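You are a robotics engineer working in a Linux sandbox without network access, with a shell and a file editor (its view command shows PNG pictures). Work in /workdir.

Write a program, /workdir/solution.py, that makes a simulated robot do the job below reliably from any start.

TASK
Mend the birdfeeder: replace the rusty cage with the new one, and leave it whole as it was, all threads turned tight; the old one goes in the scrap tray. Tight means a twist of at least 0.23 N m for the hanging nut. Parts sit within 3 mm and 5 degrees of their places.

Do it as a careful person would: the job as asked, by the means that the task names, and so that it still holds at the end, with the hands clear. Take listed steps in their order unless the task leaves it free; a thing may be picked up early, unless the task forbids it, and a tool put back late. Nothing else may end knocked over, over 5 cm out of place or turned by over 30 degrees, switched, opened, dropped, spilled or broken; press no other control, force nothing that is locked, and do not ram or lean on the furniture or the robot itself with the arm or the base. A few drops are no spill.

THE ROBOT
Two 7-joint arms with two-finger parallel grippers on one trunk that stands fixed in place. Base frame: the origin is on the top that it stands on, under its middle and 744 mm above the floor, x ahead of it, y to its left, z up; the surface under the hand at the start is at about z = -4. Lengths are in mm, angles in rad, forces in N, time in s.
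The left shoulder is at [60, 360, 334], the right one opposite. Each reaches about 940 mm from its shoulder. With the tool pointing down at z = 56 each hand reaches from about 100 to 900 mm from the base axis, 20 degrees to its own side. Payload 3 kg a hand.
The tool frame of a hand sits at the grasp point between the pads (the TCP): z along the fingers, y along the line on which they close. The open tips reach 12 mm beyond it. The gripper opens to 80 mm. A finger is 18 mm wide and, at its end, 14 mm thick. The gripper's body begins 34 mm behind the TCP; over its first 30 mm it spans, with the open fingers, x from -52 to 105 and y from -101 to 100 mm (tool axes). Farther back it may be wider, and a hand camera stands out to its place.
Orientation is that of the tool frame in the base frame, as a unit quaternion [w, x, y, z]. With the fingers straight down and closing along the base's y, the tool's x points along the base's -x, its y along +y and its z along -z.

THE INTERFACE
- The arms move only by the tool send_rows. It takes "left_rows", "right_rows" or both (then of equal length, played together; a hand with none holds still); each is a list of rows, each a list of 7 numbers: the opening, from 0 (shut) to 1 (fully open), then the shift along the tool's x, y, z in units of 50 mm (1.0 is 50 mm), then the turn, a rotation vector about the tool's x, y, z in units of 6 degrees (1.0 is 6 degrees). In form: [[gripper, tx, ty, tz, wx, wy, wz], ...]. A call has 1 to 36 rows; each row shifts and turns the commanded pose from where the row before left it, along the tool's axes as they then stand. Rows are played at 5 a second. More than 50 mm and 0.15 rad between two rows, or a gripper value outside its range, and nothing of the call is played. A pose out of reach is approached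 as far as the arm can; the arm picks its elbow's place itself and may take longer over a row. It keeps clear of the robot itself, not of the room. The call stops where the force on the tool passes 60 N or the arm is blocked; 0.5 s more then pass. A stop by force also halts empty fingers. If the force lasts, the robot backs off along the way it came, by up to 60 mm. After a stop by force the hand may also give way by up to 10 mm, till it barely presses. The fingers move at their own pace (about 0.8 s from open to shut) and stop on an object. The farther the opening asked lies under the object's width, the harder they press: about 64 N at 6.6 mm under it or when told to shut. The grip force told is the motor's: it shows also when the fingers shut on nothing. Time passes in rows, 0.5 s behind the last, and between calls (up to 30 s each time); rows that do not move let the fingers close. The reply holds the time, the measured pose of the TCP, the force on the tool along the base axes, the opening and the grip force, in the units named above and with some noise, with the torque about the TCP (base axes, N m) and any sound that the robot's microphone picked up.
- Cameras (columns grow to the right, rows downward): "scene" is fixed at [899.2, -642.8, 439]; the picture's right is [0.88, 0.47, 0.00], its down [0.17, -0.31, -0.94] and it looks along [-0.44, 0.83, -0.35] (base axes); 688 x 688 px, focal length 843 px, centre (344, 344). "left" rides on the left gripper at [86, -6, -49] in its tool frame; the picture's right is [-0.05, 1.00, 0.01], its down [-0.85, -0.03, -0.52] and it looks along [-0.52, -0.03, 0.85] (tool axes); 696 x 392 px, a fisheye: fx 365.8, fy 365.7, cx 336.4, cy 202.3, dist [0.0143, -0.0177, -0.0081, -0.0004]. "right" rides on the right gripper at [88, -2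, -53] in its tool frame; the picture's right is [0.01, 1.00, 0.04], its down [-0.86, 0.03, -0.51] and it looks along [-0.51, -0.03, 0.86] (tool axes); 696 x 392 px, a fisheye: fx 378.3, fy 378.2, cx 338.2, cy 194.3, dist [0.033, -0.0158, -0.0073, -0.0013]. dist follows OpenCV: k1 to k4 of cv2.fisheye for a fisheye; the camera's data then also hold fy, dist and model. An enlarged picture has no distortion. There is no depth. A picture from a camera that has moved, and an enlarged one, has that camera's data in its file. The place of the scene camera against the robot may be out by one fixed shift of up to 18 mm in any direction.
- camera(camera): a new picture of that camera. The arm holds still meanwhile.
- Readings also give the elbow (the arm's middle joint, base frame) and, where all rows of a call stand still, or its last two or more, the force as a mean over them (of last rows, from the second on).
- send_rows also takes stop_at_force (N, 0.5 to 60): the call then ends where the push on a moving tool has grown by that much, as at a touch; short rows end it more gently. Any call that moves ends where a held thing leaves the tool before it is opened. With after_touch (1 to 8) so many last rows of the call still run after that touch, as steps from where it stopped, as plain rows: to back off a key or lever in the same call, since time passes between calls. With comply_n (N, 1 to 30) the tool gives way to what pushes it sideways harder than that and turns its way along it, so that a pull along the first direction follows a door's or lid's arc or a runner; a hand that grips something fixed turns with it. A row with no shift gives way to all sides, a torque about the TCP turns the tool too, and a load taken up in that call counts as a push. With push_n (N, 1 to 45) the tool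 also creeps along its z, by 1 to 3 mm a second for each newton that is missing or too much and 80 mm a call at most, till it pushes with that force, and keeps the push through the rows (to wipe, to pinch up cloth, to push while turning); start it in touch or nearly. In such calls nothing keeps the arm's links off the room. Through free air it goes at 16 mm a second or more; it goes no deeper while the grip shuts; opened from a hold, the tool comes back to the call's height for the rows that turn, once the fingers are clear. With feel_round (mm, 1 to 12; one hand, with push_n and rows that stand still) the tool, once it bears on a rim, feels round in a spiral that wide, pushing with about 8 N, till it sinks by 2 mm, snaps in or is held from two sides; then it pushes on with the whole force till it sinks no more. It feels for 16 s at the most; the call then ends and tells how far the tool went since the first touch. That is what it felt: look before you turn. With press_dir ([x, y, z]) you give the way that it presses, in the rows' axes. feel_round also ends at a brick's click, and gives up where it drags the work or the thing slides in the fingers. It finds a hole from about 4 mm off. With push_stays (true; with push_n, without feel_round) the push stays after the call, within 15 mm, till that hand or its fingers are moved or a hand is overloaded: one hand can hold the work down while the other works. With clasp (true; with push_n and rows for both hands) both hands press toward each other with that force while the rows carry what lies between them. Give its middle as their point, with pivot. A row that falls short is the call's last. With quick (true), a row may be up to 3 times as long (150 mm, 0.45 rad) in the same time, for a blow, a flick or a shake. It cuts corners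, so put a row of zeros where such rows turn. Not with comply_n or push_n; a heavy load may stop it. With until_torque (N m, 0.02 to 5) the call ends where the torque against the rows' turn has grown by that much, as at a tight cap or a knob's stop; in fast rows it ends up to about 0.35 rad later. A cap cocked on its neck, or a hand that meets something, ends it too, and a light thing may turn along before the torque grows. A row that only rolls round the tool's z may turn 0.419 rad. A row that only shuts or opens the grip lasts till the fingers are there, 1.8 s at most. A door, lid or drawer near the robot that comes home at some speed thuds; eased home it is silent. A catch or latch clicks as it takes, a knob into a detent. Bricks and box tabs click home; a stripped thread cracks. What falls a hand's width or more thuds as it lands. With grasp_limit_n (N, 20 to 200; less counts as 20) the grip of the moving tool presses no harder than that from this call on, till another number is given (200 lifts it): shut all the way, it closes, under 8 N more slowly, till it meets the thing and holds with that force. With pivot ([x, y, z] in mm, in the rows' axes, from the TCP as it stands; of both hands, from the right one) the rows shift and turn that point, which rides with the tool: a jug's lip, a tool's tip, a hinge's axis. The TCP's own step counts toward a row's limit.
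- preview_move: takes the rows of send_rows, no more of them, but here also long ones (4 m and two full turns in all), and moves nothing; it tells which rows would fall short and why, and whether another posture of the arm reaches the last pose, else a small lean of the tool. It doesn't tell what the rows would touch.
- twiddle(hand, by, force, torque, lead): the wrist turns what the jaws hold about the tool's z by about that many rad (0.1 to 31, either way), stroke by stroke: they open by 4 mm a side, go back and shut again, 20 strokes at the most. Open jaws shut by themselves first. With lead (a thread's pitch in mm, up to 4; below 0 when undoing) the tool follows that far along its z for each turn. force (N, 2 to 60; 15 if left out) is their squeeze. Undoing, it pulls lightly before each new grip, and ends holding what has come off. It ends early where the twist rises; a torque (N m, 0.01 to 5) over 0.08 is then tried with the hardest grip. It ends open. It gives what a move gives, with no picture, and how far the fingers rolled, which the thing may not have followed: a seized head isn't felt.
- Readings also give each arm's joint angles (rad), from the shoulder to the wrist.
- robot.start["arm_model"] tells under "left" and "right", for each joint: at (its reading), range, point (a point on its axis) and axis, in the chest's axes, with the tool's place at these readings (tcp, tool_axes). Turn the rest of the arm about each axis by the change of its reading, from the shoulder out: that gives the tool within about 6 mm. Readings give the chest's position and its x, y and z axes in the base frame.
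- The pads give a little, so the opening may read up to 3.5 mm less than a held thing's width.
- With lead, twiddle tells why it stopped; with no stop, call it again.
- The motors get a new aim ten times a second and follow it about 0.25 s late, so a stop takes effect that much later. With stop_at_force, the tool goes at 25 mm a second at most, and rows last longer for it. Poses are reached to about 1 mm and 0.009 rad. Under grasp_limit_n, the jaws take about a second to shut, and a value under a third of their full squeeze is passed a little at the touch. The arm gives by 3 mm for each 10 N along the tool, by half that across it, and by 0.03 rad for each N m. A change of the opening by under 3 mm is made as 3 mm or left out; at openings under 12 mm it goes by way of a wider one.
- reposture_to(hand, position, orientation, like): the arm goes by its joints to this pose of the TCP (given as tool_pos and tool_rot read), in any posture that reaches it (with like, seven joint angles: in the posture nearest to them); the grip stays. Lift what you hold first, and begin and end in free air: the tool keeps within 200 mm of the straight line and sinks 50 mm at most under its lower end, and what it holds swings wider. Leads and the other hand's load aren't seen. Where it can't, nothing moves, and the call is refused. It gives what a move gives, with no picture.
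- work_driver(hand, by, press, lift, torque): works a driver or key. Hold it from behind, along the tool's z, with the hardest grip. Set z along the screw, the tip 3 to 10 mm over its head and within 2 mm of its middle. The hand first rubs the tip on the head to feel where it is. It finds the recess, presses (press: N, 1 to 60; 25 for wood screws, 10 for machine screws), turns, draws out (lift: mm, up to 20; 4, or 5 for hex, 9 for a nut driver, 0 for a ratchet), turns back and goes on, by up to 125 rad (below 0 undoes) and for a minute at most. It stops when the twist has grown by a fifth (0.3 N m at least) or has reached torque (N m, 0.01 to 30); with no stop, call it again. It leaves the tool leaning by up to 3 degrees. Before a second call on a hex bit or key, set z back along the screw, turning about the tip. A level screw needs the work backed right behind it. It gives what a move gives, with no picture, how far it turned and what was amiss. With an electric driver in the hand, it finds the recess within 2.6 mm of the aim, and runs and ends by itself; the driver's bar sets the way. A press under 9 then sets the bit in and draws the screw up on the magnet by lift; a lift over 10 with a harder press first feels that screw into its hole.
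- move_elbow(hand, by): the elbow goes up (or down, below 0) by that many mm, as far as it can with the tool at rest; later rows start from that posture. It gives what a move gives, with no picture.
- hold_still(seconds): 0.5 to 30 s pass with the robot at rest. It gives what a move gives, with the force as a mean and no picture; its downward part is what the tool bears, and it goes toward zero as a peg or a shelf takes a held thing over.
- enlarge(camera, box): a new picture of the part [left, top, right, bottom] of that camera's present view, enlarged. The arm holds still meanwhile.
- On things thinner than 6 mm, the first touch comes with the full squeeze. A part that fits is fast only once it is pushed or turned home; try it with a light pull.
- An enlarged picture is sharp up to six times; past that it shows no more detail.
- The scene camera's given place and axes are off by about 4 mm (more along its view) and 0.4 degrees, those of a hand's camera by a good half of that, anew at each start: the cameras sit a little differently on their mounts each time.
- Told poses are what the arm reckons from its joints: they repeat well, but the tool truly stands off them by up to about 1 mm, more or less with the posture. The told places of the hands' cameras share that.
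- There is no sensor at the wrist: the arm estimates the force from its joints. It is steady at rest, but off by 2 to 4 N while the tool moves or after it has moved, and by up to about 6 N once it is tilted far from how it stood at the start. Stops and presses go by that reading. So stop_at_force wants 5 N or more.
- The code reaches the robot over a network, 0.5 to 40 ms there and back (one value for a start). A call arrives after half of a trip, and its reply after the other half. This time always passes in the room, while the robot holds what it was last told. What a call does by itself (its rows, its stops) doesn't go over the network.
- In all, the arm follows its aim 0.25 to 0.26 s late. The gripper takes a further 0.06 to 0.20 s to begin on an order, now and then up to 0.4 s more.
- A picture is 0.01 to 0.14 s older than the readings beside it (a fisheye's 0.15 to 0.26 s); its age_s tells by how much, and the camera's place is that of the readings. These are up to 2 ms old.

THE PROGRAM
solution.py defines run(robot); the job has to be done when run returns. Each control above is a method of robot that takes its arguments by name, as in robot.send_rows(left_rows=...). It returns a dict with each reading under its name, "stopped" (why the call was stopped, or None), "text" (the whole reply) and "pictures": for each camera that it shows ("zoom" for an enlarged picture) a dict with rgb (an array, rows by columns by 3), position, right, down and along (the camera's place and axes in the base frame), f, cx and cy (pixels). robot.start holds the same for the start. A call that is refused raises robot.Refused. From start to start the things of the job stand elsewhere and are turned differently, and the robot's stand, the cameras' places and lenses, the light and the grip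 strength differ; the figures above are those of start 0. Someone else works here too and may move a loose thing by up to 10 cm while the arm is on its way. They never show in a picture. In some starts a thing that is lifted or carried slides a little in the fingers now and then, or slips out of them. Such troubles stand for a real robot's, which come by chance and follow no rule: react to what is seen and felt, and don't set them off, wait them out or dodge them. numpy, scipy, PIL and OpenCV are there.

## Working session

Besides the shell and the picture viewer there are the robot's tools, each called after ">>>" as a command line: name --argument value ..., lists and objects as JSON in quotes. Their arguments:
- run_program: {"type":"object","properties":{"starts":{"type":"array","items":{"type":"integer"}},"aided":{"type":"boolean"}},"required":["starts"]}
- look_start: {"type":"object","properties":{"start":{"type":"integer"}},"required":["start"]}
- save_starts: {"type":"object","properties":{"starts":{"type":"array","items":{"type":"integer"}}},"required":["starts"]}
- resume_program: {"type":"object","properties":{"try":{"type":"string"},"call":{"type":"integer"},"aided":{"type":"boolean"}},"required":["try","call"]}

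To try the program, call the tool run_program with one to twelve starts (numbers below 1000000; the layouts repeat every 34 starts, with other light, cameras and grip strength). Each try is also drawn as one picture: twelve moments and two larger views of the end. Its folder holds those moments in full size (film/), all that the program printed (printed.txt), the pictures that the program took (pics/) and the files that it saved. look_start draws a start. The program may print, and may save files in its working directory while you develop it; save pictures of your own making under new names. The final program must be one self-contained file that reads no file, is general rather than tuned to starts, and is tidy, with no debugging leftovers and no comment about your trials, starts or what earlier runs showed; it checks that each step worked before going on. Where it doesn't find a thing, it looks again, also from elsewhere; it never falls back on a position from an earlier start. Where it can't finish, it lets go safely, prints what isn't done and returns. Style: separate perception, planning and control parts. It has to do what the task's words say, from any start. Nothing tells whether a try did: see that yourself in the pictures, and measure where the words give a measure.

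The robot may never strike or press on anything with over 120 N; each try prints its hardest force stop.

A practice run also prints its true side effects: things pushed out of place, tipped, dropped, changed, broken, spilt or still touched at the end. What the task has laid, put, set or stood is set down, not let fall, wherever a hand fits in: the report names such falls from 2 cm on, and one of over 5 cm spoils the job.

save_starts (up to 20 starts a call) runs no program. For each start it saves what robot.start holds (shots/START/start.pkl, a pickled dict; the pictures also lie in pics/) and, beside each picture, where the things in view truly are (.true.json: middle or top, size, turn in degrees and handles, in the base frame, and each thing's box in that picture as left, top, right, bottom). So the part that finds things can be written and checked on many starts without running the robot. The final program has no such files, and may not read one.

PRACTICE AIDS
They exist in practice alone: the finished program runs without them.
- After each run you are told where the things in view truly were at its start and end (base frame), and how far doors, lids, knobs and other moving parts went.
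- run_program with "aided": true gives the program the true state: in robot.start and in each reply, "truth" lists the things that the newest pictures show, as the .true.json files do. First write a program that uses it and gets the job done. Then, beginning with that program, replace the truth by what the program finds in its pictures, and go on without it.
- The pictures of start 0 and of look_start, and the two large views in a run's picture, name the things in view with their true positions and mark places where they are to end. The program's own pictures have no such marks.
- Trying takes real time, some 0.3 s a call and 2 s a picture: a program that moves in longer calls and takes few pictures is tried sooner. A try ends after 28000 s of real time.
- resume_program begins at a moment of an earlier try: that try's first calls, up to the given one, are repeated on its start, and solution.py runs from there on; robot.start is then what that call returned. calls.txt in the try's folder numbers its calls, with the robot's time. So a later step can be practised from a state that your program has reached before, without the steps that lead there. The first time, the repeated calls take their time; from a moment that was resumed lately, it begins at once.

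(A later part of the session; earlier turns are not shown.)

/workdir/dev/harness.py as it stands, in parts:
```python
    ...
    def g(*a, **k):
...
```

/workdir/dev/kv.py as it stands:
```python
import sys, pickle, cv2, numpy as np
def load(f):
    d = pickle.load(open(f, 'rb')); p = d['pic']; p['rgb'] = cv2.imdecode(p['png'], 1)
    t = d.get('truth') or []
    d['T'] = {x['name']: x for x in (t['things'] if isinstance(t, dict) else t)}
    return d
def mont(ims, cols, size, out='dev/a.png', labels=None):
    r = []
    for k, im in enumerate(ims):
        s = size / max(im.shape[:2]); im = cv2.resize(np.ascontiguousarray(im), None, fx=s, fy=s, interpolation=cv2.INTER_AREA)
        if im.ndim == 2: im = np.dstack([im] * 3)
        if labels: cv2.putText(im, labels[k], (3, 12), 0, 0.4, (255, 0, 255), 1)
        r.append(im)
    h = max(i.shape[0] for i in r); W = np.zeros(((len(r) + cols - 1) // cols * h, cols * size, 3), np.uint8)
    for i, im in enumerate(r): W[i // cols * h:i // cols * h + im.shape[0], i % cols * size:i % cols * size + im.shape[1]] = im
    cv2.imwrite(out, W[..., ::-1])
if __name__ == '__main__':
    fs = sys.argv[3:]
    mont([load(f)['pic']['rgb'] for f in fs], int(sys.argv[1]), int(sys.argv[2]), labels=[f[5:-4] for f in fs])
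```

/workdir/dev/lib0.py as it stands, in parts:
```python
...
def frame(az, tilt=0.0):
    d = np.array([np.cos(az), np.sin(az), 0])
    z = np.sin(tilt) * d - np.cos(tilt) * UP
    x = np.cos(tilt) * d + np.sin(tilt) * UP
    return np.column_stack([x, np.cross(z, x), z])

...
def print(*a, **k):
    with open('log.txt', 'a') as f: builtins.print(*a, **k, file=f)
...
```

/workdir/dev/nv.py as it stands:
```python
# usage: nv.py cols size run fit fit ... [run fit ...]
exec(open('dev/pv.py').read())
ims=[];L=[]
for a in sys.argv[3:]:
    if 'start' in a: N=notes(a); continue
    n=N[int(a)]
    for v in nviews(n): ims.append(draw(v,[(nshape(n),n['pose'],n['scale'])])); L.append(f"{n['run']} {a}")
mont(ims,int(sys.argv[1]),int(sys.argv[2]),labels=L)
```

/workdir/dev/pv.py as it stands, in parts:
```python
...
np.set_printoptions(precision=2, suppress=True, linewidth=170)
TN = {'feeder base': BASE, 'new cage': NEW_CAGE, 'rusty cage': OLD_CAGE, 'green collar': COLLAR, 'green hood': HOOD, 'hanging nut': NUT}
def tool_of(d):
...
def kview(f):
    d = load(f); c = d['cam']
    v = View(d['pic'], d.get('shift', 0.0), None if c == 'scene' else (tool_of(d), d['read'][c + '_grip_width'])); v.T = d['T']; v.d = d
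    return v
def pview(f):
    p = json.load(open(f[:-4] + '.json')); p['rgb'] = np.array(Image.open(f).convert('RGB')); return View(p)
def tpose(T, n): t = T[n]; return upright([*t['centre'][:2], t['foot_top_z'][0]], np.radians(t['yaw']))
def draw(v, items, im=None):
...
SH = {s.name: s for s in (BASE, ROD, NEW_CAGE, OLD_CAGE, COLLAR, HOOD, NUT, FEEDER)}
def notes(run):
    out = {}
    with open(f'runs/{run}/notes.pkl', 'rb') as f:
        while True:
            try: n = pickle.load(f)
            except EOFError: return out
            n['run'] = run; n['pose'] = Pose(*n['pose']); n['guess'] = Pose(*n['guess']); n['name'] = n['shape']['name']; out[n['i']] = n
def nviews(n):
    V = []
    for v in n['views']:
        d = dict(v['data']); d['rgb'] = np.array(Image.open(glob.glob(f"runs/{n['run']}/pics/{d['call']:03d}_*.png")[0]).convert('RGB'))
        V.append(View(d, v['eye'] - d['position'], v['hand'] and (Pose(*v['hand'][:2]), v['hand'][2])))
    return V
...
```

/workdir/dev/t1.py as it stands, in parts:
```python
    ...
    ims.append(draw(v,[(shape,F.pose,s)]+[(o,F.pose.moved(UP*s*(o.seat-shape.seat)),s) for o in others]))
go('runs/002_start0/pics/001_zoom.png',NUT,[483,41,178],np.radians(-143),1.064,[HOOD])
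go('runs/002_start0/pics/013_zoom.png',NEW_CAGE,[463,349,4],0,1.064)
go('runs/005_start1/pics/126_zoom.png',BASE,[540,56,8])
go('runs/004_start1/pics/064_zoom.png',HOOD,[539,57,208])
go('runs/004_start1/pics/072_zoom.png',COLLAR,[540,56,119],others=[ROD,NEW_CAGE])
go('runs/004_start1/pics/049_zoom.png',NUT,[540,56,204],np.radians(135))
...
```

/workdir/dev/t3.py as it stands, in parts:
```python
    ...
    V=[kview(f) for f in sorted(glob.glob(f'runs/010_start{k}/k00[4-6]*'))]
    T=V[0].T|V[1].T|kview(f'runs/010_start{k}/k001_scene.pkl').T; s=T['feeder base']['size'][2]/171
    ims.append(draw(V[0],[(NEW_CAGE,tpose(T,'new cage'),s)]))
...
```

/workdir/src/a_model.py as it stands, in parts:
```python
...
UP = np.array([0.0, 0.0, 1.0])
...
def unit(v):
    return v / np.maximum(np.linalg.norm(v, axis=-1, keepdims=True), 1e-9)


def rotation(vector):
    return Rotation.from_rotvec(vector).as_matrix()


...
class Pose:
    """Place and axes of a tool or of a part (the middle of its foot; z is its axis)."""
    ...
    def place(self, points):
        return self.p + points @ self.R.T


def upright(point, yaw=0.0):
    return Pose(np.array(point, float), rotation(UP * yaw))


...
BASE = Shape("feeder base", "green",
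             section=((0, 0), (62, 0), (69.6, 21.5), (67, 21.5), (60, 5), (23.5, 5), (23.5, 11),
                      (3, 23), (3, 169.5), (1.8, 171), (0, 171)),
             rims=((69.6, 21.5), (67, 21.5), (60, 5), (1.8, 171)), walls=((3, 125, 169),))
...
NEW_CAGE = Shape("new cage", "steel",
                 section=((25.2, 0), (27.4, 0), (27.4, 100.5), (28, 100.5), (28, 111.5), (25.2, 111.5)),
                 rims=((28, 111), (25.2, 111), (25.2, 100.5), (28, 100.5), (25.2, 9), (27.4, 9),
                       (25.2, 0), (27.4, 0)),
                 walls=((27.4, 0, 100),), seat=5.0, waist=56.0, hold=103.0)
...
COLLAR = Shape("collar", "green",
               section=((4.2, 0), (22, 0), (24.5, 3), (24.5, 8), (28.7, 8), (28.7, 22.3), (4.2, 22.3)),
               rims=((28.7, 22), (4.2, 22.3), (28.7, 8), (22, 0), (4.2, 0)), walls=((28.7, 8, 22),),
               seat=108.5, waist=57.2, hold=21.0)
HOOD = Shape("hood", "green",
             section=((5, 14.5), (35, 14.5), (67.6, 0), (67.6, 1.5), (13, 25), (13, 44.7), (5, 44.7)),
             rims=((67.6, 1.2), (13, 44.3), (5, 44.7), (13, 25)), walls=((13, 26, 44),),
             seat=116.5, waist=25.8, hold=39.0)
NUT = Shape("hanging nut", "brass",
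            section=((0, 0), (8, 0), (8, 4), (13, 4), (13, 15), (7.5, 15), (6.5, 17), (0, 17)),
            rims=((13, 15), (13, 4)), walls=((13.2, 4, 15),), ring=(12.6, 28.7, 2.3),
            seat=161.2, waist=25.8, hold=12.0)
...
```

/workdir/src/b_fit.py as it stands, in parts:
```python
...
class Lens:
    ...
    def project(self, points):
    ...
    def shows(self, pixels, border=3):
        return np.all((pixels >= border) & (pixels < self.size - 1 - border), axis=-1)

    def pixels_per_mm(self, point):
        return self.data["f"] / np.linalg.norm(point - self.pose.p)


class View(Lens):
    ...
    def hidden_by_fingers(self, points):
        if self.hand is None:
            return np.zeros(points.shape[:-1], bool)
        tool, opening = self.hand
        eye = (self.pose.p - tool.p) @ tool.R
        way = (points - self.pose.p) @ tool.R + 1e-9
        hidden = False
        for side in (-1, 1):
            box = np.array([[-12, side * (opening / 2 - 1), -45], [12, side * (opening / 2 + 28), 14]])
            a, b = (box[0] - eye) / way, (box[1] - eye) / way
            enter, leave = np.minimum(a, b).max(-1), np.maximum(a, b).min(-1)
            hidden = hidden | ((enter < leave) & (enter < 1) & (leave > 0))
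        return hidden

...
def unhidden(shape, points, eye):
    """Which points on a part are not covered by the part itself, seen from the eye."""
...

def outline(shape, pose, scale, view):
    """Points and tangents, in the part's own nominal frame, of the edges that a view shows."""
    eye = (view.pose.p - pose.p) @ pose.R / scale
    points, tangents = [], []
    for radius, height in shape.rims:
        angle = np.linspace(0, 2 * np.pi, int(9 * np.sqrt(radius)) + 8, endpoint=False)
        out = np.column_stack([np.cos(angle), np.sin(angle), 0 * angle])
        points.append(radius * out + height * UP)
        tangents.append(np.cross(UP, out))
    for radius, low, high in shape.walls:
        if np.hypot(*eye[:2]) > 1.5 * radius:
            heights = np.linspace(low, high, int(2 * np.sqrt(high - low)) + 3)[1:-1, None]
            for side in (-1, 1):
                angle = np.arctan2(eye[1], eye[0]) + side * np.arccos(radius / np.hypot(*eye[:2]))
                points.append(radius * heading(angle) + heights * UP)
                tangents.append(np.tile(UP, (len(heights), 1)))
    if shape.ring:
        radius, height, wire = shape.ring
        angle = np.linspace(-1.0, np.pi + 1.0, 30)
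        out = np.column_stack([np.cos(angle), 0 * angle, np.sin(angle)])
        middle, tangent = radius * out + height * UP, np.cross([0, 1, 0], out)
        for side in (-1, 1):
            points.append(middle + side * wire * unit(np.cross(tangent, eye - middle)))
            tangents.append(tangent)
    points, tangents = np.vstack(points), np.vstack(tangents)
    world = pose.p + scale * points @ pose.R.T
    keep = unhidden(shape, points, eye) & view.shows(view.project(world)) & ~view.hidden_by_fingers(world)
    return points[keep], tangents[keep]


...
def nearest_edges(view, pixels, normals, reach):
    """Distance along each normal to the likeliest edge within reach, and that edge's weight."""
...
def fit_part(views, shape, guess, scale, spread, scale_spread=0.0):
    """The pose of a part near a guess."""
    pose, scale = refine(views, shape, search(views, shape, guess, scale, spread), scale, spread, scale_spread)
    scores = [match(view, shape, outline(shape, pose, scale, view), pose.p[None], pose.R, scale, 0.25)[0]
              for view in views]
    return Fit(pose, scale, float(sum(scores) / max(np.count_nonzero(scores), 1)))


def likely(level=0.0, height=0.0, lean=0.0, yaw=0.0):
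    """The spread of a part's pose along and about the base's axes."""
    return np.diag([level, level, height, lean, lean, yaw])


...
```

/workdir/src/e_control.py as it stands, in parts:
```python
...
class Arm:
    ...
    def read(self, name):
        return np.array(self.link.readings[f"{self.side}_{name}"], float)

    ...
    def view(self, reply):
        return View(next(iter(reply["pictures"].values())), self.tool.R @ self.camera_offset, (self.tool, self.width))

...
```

View /workdir/dev/a.png

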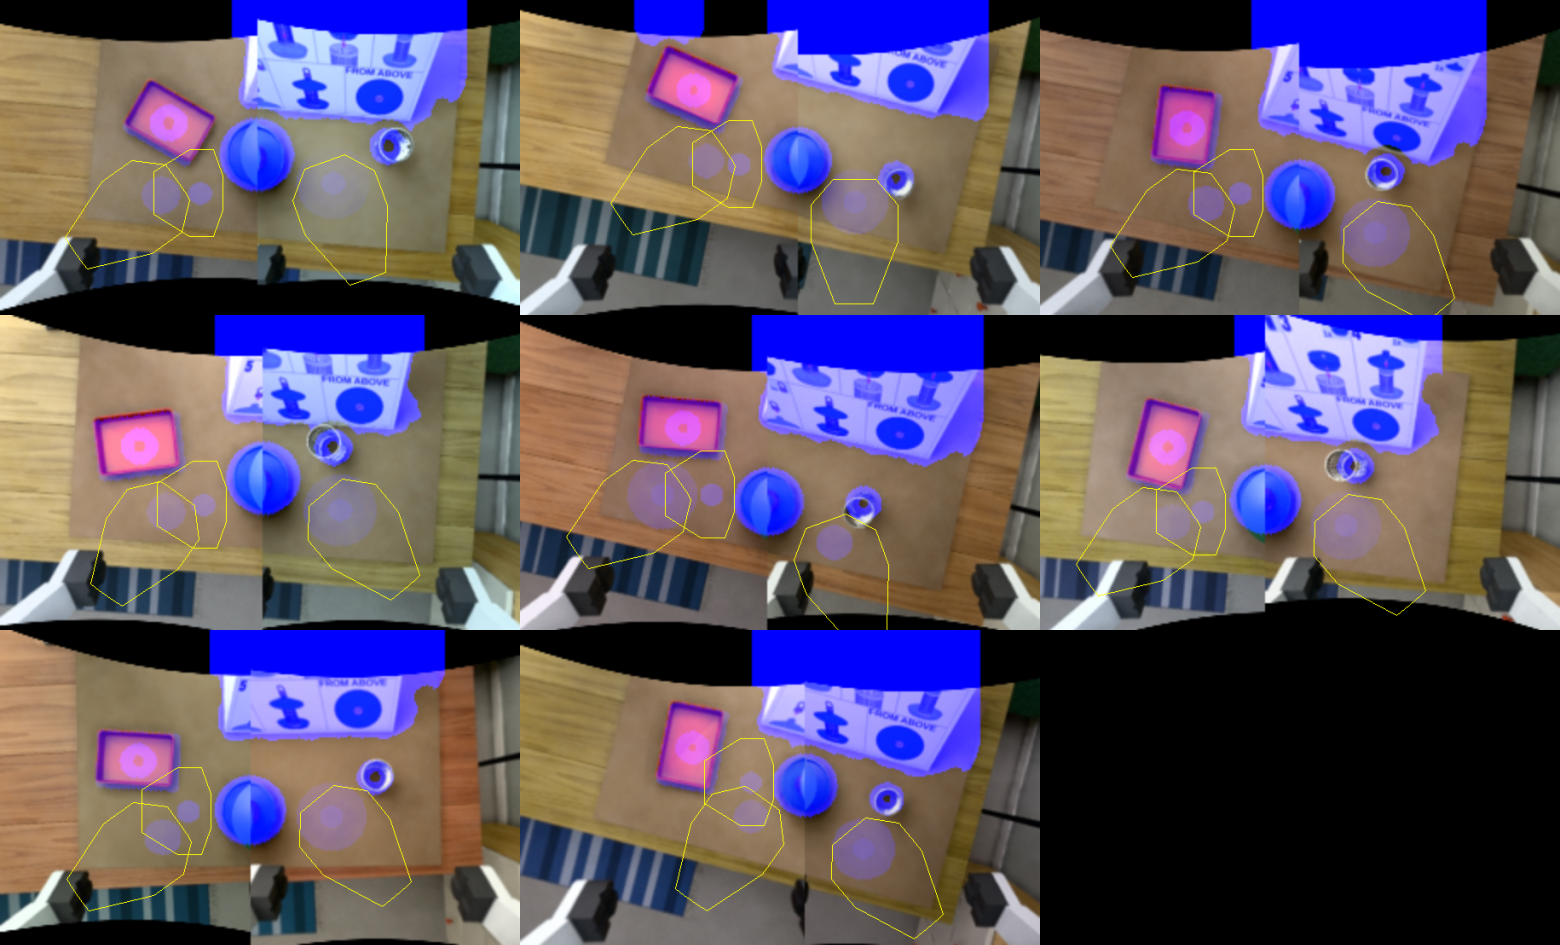

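```bash
cd /workdir && ls runs/012_start1/pics | grep png | sed 's/.png//' | tr '\n' ' '; ls -la runs/012_start1
```

```text
000_left 000_right 000_scene 007_left 009_right 014_zoom 019_zoom 024_zoom 030_zoom 034_zoom 037_zoom 042_zoom 050_zoom 063_zoom 076_zoom 089_zoom 102_zoom 114_zoom 126_zoom 140_zoom 152_zoom 164_zoom 178_zoom 190_zoom 202_zoom 214_zoom 226_zoom 238_zoom 250_zoom 262_zoom 274_left 276_right 282_zoom 286_zoom 291_zoom 297_zoom 304_zoom 310_left 312_right 317_zoom 321_zoom 326_zoom 332_zoom 339_zoom 344_left 346_right 353_zoom 357_zoom 362_zoom 367_zoom 375_zoom 380_zoom 384_zoom 389_zoom 394_right 398_zoom 405_zoom 409_left 411_right 417_zoom 421_zoom 426_zoom 430_zoom 434_zoom 445_zoom 450_left 452_right 457_zoom 462_zoom 467_zoom 471_zoom 475_zoom 484_zoom 490_left 492_right 497_zoom 501_zoom 506_zoom 510_zoom 514_zoom 524_zoom 528_left 530_right 536_zoom 540_zoom 545_zoom 549_zoom 552_zoom 556_zoom 565_zoom total 2004
drwxr-xr-x  4 agent agent    4096 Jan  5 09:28 .
drwxr-xr-x 26 agent agent    4096 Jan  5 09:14 ..
-rw-r--r--  1 agent agent   10980 Jan  1  1970 calls.txt
drwxr-xr-x  2 agent agent    4096 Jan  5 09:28 film
-rw-r--r--  1 agent agent 1382494 Jan  1  1970 film.png
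-rw-r--r--  1 agent agent   20836 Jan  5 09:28 log.txt
-rw-r--r--  1 agent agent   42642 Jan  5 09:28 moves.txt
-rw-r--r--  1 agent agent  487609 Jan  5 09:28 notes.pkl
drwxr-xr-x  2 agent agent    4096 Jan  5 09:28 pics
-rw-r--r--  1 agent agent     208 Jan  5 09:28 printed.txt
-rw-r--r--  1 agent agent   60751 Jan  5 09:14 solution.py
```

```bash
cd /workdir && python3 - <<'E'
s=open('dev/pv.py').read()
s=s.replace('''glob.glob(f"runs/{n['run']}/pics/{d['call']:03d}_*.png")[0]''','''picfile(n['run'], d)''')
s+='''_PF = {}
def picfile(run, d):
    key = lambda p: (*np.round(p['position'], 1), round(p['cx'], 1), round(p['age_s'], 3))
    if run not in _PF: _PF[run] = {key(j): f[:-4] + 'png' for f in glob.glob(f'runs/{run}/pics/*.json') if 'age_s' in (j := json.load(open(f)))}
    return _PF[run][key(d)]
'''
open('dev/pv.py','w').write(s)
E
head -16 runs/012_start1/calls.txt | tail -8; rm dev/a.png; python3 dev/nv.py 3 620 012_start1 23 45 125 66 88 113
```

```text
9 13.6 s send_rows
10 15.9 s send_rows
11 16.6 s send_rows
12 16.6 s enlarge
13 18.5 s send_rows
14 20.0 s send_rows
15 20.7 s send_rows
16 20.8 s enlarge
```

View /workdir/dev/a.png

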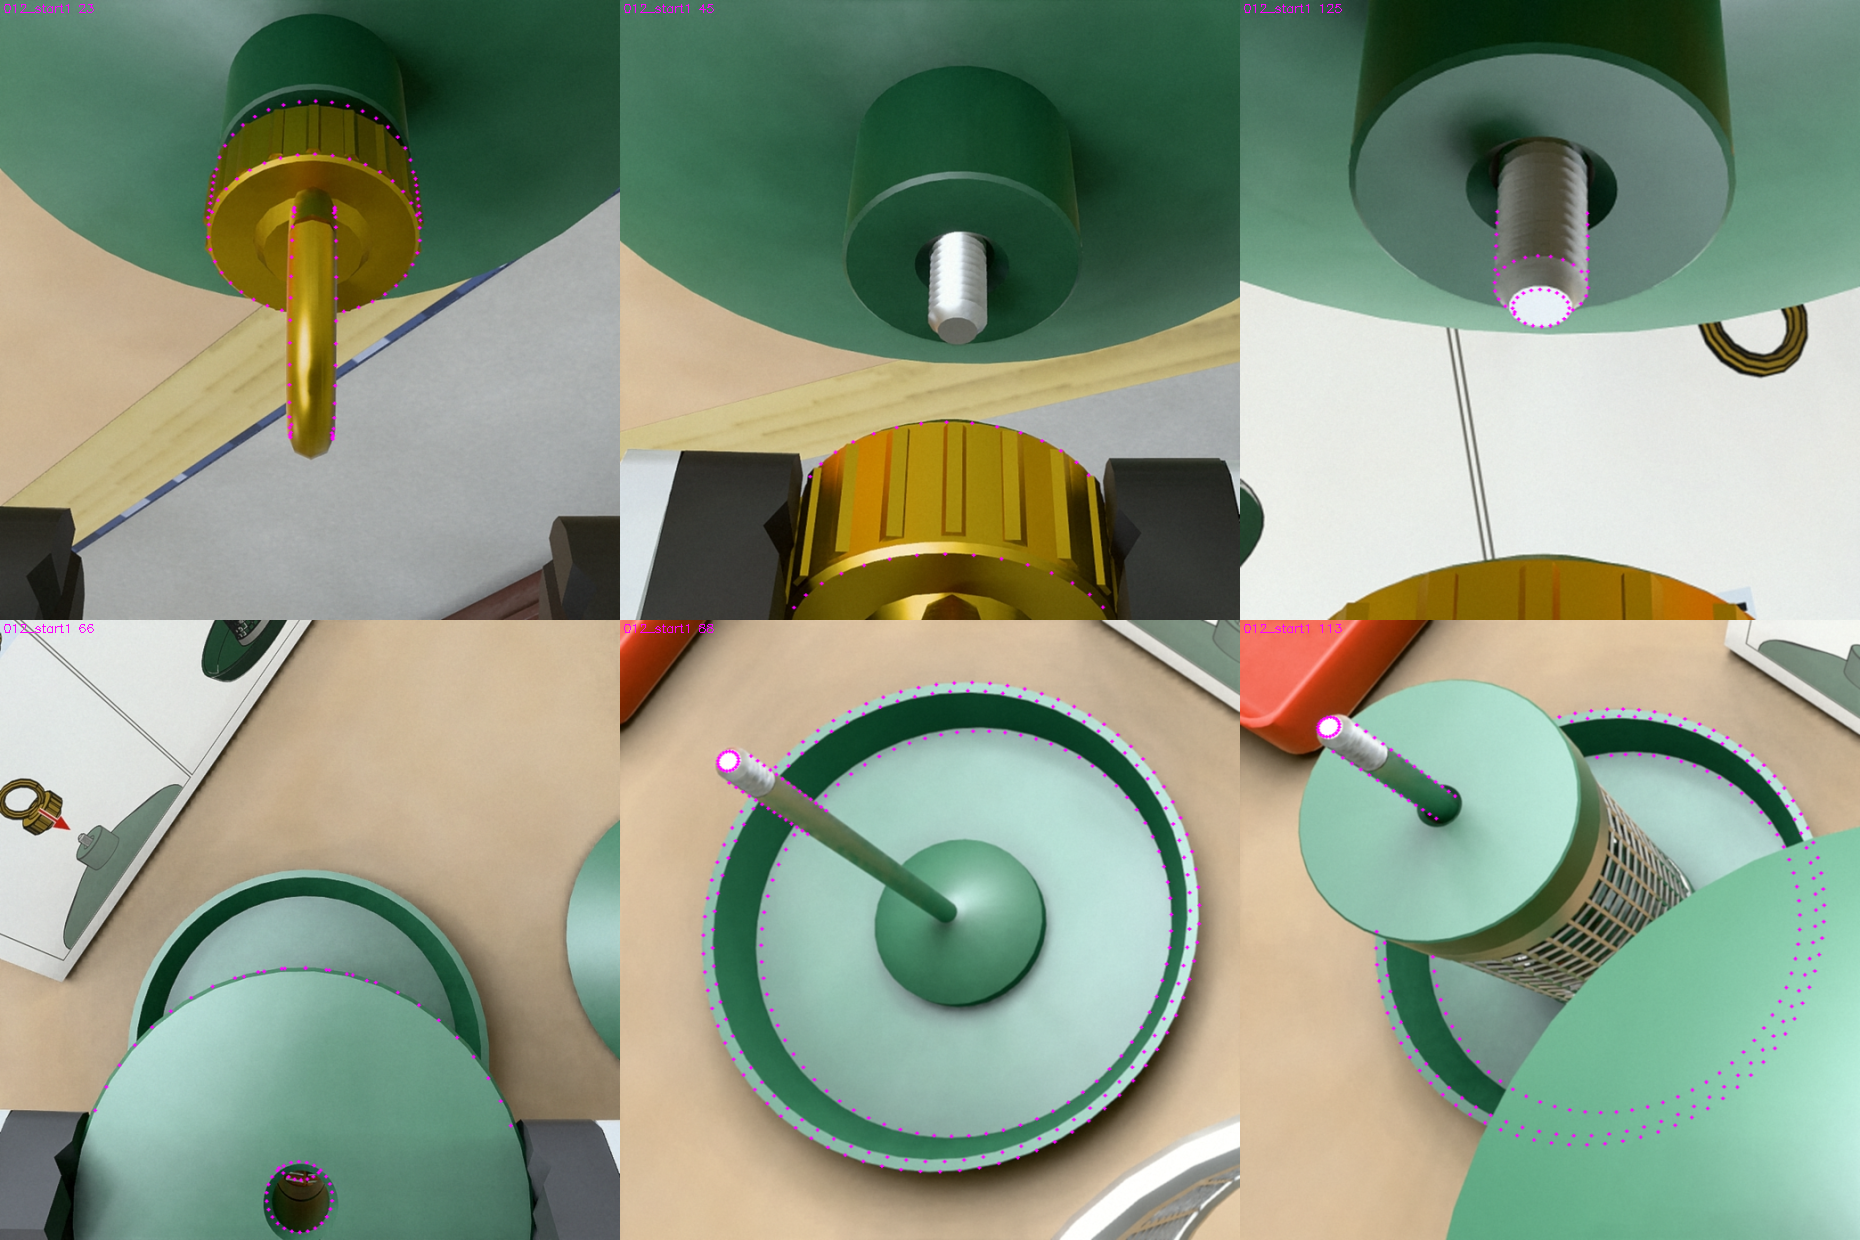

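```bash
cd /workdir && python3 - <<'E'
s=open('src/b_fit.py').read()
s=s.replace('''def outline(shape, pose, scale, view):
    """Points and tangents, in the part's own nominal frame, of the edges that a view shows."""
    eye = (view.pose.p - pose.p) @ pose.R / scale
    points, tangents = [], []
''','''def edge_points(shape, eye):
    """Points and tangents of a part's edges as seen from the eye, all in its own nominal frame."""
    points, tangents = [], []
''').replace('''    points, tangents = np.vstack(points), np.vstack(tangents)
    world = pose.p + scale * points @ pose.R.T
''','''    return np.vstack(points), np.vstack(tangents)


def outline(shape, pose, scale, view):
    """Those edge points and tangents that a view shows."""
    eye = (view.pose.p - pose.p) @ pose.R / scale
    points, tangents = edge_points(shape, eye)
    world = pose.place(scale * points)
''').replace("box = np.array([[-12, side * (opening / 2 - 1), -45], [12, side * (opening / 2 + 28), 14]])","box = np.array([[-10, side * (opening / 2 + 0.5), -45], [10, side * (opening / 2 + 28), 13]])")
open('src/b_fit.py','w').write(s)
import json,glob,numpy as np
S={}
for k in range(20):
    T={}
    for f in glob.glob(f'shots/{k}/**/*.true.json',recursive=True):
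        t=json.load(open(f)); t=t['things'] if isinstance(t,dict) else t
        T|={x['name']:x for x in t}
    s=T['feeder base']['size'][2]/171
    for n in ('feeder base','new cage','rusty cage','green hood','hanging nut'):
        if n in T: S.setdefault(n,[]).append([*np.array(T[n]['size'])/s,*((np.array(T[n]['foot_top_z'])-T['feeder base']['foot_top_z'][0])/s)])
for n in S: print(n,np.mean(S[n],0).round(2),np.median(S[n],0)[3].round(2))
E
cat > dev/ba.py <<'E'
exec(open('dev/pv.py').read())
def pack(sh): return np.array([*np.ravel(sh.rims), *[w[0] for w in sh.walls], *(sh.ring or ())], float)
def unpack(sh, x):
    n = 2 * len(sh.rims); m = n + len(sh.walls)
    return replace(sh, rims=tuple(map(tuple, x[:n].reshape(-1, 2))), walls=tuple((r, *w[1:]) for r, w in zip(x[n:m], sh.walls)), ring=tuple(x[m:]) or None)
def adjust(sh, items, iters=7):
    # items: dict(v, pose, s, prior(point), sd, cover)
    x0 = pack(sh); x = x0.copy(); nd = len(x)
    for it in range(iters):
        H = np.zeros((nd + 4 * len(items),) * 2); g = np.zeros(len(H)); cur = unpack(sh, x); st = []
        H[range(nd), range(nd)] = 1 / 0.7 ** 2; g[:nd] = (x0 - x) / 0.7 ** 2
        for j, I in enumerate(items):
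            v, P, s = I['v'], I['pose'], I['s']; eye = (v.pose.p - P.p) @ P.R / s
            pts, tan = edge_points(cur, eye); W = P.place(s * pts)
            keep = unhidden(replace(cur, cover=I['cover']), pts, eye) & v.shows(v.project(W)) & ~v.hidden(W) if hasattr(v, 'hidden') else unhidden(replace(cur, cover=I['cover']), pts, eye) & v.shows(v.project(W)) & ~v.hidden_by_fingers(W)
            u = v.project(W); N = unit(v.project(W + 0.3 * tan @ P.R.T) - u)[:, ::-1] * [1, -1]; ppm = v.pixels_per_mm(W.mean(0))
            reach = max(0.7 * 0.85 ** it * ppm, 2); miss, strength = nearest_edges(v, np.where(keep[:, None], u, 0), N, reach)
            w = keep * strength / (1 + (3 * miss / reach) ** 2) / (0.4 * ppm) ** 2; J = []
            for d in np.eye(nd): J.append(P.place(s * edge_points(unpack(sh, x + 1e-5 * d), eye)[0]))
            for d in np.eye(3): J.append(W + 1e-5 * d)
            J.append(Pose(P.p, P.R @ rotation(UP * 1e-5)).place(s * pts) if sh.ring else W)
            J = np.array([((v.project(q) - u) * N).sum(1) / 1e-5 for q in J]); ix = [*range(nd), *range(nd + 4 * j, nd + 4 * j + 4)]
            H[np.ix_(ix, ix)] += (J * w) @ J.T; g[ix] += (J * w) @ miss
            H[ix[nd:], ix[nd:]] += [1 / I['sd'] ** 2] * 3 + [100]; g[ix[nd:nd + 3]] += (I['prior'] - P.p) / I['sd'] ** 2
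            used = np.abs(J[:nd]) > 1e-3; st.append([(used * keep).sum(1), (used * keep * strength * (np.abs(miss) < 0.25 * ppm)).sum(1)])
        d = np.linalg.solve(H, g); x = x + d[:nd]
        for j, I in enumerate(items): e = d[nd + 4 * j:][:4]; I['pose'] = Pose(I['pose'].p + e[:3], I['pose'].R @ rotation(UP * e[3]))
    st = np.sum(st, 0); o = unpack(sh, x.round(2)); f = lambda a: np.array(a).tolist()
    print(sh.name, len(items), 'rims', f(o.rims), 'walls', f(o.walls), 'ring', o.ring and f(o.ring), '\n   support', (st[1] / np.maximum(st[0], 1)).round(2)[[*range(0, 2 * len(sh.rims), 2), *range(2 * len(sh.rims), nd)]])
    print('   dz', np.array([I['pose'].p[2] - I['prior'][2] for I in items if I['sd'] < 2]).round(1)[:40])
    return o
NM = {v.name: k for k, v in TN.items()} | {'rod': 'feeder base'}
def from_notes(run, names, skip=(), most=99):
    out = []
    for i, n in notes(run).items():
        if n['name'] in names and 'dist' not in n['views'][0]['data'] and n['q'] > 0.5 and i not in skip:
            T = n['views'][0]['data']['T']; t = T.get(NM[n['name']])
            if t is None or t['tilt'] > 0: continue
            out.append((n, T, t))
    res = []
    for n, T, t in out[::max(1, len(out) // most)]:
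        s = T['feeder base']['size'][2] / 171; prior = np.array(t['centre']) - UP * s * SH[n['name']].height / 2
        if np.linalg.norm(prior - n['pose'].p) > 6: continue
        for v in nviews(n):
            res.append(dict(v=v, pose=upright(n['pose'].p, n['pose'].yaw), s=s, cover=n['shape']['cover'], prior=prior, sd=1.0 if np.any(v.pose.p != v.data['position']) else 5))
    return res
def from_png(f, sh, p, yaw, s, cover=()):
    v = pview(f); F = fit_part([v], replace(sh, cover=cover), upright(p, yaw), s, likely(4, 4, 0, 0.2 if sh.ring else 0))
    return dict(v=v, pose=F.pose, s=s, cover=cover, prior=np.array(p, float), sd=12)
E
cat > dev/t6.py <<'E'
exec(open('dev/ba.py').read())
R='012_start1'
nut=replace(NUT,rims=((12.2,15.1),(12.8,14.5),(12.8,4.4),(7.3,15.1),(6.2,17)),walls=((13.1,4.5,14.5),),section=((0,0),(8,0),(8,4),(12.7,4.2),(12.7,14.4),(12.1,15),(7.2,15),(6,17),(0,17)))
I=from_notes(R,['hanging nut'],skip=[*range(27,42),*range(44,49),*range(121,130)])
I.append(from_png('runs/002_start0/pics/001_zoom.png',nut,[483,41,178],np.radians(-143),1.064))
for k in (0,2,4,8,10,11,13,14):
    for f in glob.glob(f'runs/010_start{k}/k00[679]*'):
        v=kview(f); T=kview(f'runs/010_start{k}/k001_scene.pkl').T; s=T['feeder base']['size'][2]/171; t=tpose(T,'hanging nut')
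        F=fit_part([v],nut,t,s,likely(6,6,0,0.05))
        if F.quality>0.7: I.append(dict(v=v,pose=F.pose,s=s,cover=(),prior=t.p,sd=4 if v.hand else 12))
adjust(nut,I)
hood=replace(HOOD,rims=((67.6,1.6),(12.9,44),(12.4,44.6),(5,44.6),(13,25)),section=((5,14.5),(35,14.5),(67.6,0),(67.6,1.5),(12.9,25),(12.9,44),(12.4,44.6),(5,44.6)))
I=from_notes(R,['hood'],skip=range(23))+[from_png('runs/004_start1/pics/064_zoom.png',hood,[539,57,208],0,1.025)]
adjust(hood,I)
col=replace(COLLAR,rims=((28.7,21.8),(28.2,22.3),(4.4,22.3),(28.7,8)),section=((4.4,0),(22,0),(24.5,3),(24.5,8),(28.6,8),(28.6,21.7),(28.1,22.2),(4.4,22.2)))
adjust(col,from_notes(R,['collar'])+[from_png('runs/004_start1/pics/072_zoom.png',col,[540,56,119],0,1.025)])
adjust(NEW_CAGE,from_notes(R,['new cage','rusty cage'])+[from_png('runs/002_start0/pics/013_zoom.png',NEW_CAGE,[463,349,4],0,1.064)])
base=replace(BASE,rims=((69.6,22),(67,22),(60.5,4),(1.9,171),(3,169.3),(23.5,11)))
adjust(base,from_notes(R,['feeder base','rod'])+[from_png('runs/005_start1/pics/126_zoom.png',base,[540,56,8],0,1.025)])
E
python3 dev/t6.py
```

```text
feeder base [140.19 140.19 171.     0.   170.8 ] 0.0
new cage [ 56.81  55.44 111.75   0.   111.55] 0.0
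rusty cage [ 56.81  55.44 111.75   5.02 116.61] 4.99
green hood [136.06 136.06  44.78 116.61 161.35] 116.61
hanging nut [ 31.88  26.45  44.48 162.05 206.48] 162.23
hanging nut 34 rims [[12.63, 15.27], [13.15, 14.56], [13.09, 4.28], [7.29, 15.12], [6.03, 17.28]] walls [[13.32, 4.5, 14.5]] ring [12.64, 28.51, 2.33] 
   support [0.88 0.85 0.8  0.82 0.8  0.66 0.74 0.74 0.74]
   dz [-0.5 -0.1 -0.2 -0.2 -0.3  0.3  0.4]
hood 16 rims [[68.1, 1.56], [12.83, 44.3], [12.81, 44.35], [5.04, 44.68], [13.13, 25.6]] walls [[13.25, 26.0, 44.0]] ring None 
   support [0.84 0.73 0.74 0.91 0.81 0.54]
   dz [ 0.1  0.1  0.2  0.2  0.2  0.2 -0.4 -0.1 -0.4 -0.  -0.   0.3  0.3  0.1  0.6]
collar 9 rims [[28.55, 21.97], [28.5, 22.32], [4.62, 22.3], [28.37, 7.97]] walls [[28.61, 8.0, 22.0]] ring None 
   support [0.91 0.91 0.87 0.59 0.93]
   dz [ 0.2  0.4 -0.3 -0.4 -0.1 -0.2 -0.2  1. ]
new cage 15 rims [[27.95, 110.62], [25.07, 110.55], [25.06, 100.36], [28.13, 100.14], [25.15, 9.12], [27.73, 9.12], [25.44, 0.06], [27.66, -0.25]] walls [[27.35, 0.0, 100.0]] ring None 
   support [0.51 0.56 0.55 0.55 0.86 0.72 0.92 0.72 0.75]
   dz [ 0.9  0.8 -1.2 -1.2 -0.2 -0.2  0.4  0.4 -0.3 -0.1 -0.  -0.6 -0.7 -0.4]
feeder base 5 rims [[69.81, 21.85], [66.5, 21.97], [60.5, 4.0], [2.13, 171.12], [3.15, 169.32], [23.38, 10.76]] walls [[2.97, 125.0, 169.0]] ring None 
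   support [0.85 0.79 0.   0.48 0.29 0.34 0.68]
   dz [ 0.4 -0.8  0.1 -0.2]
```

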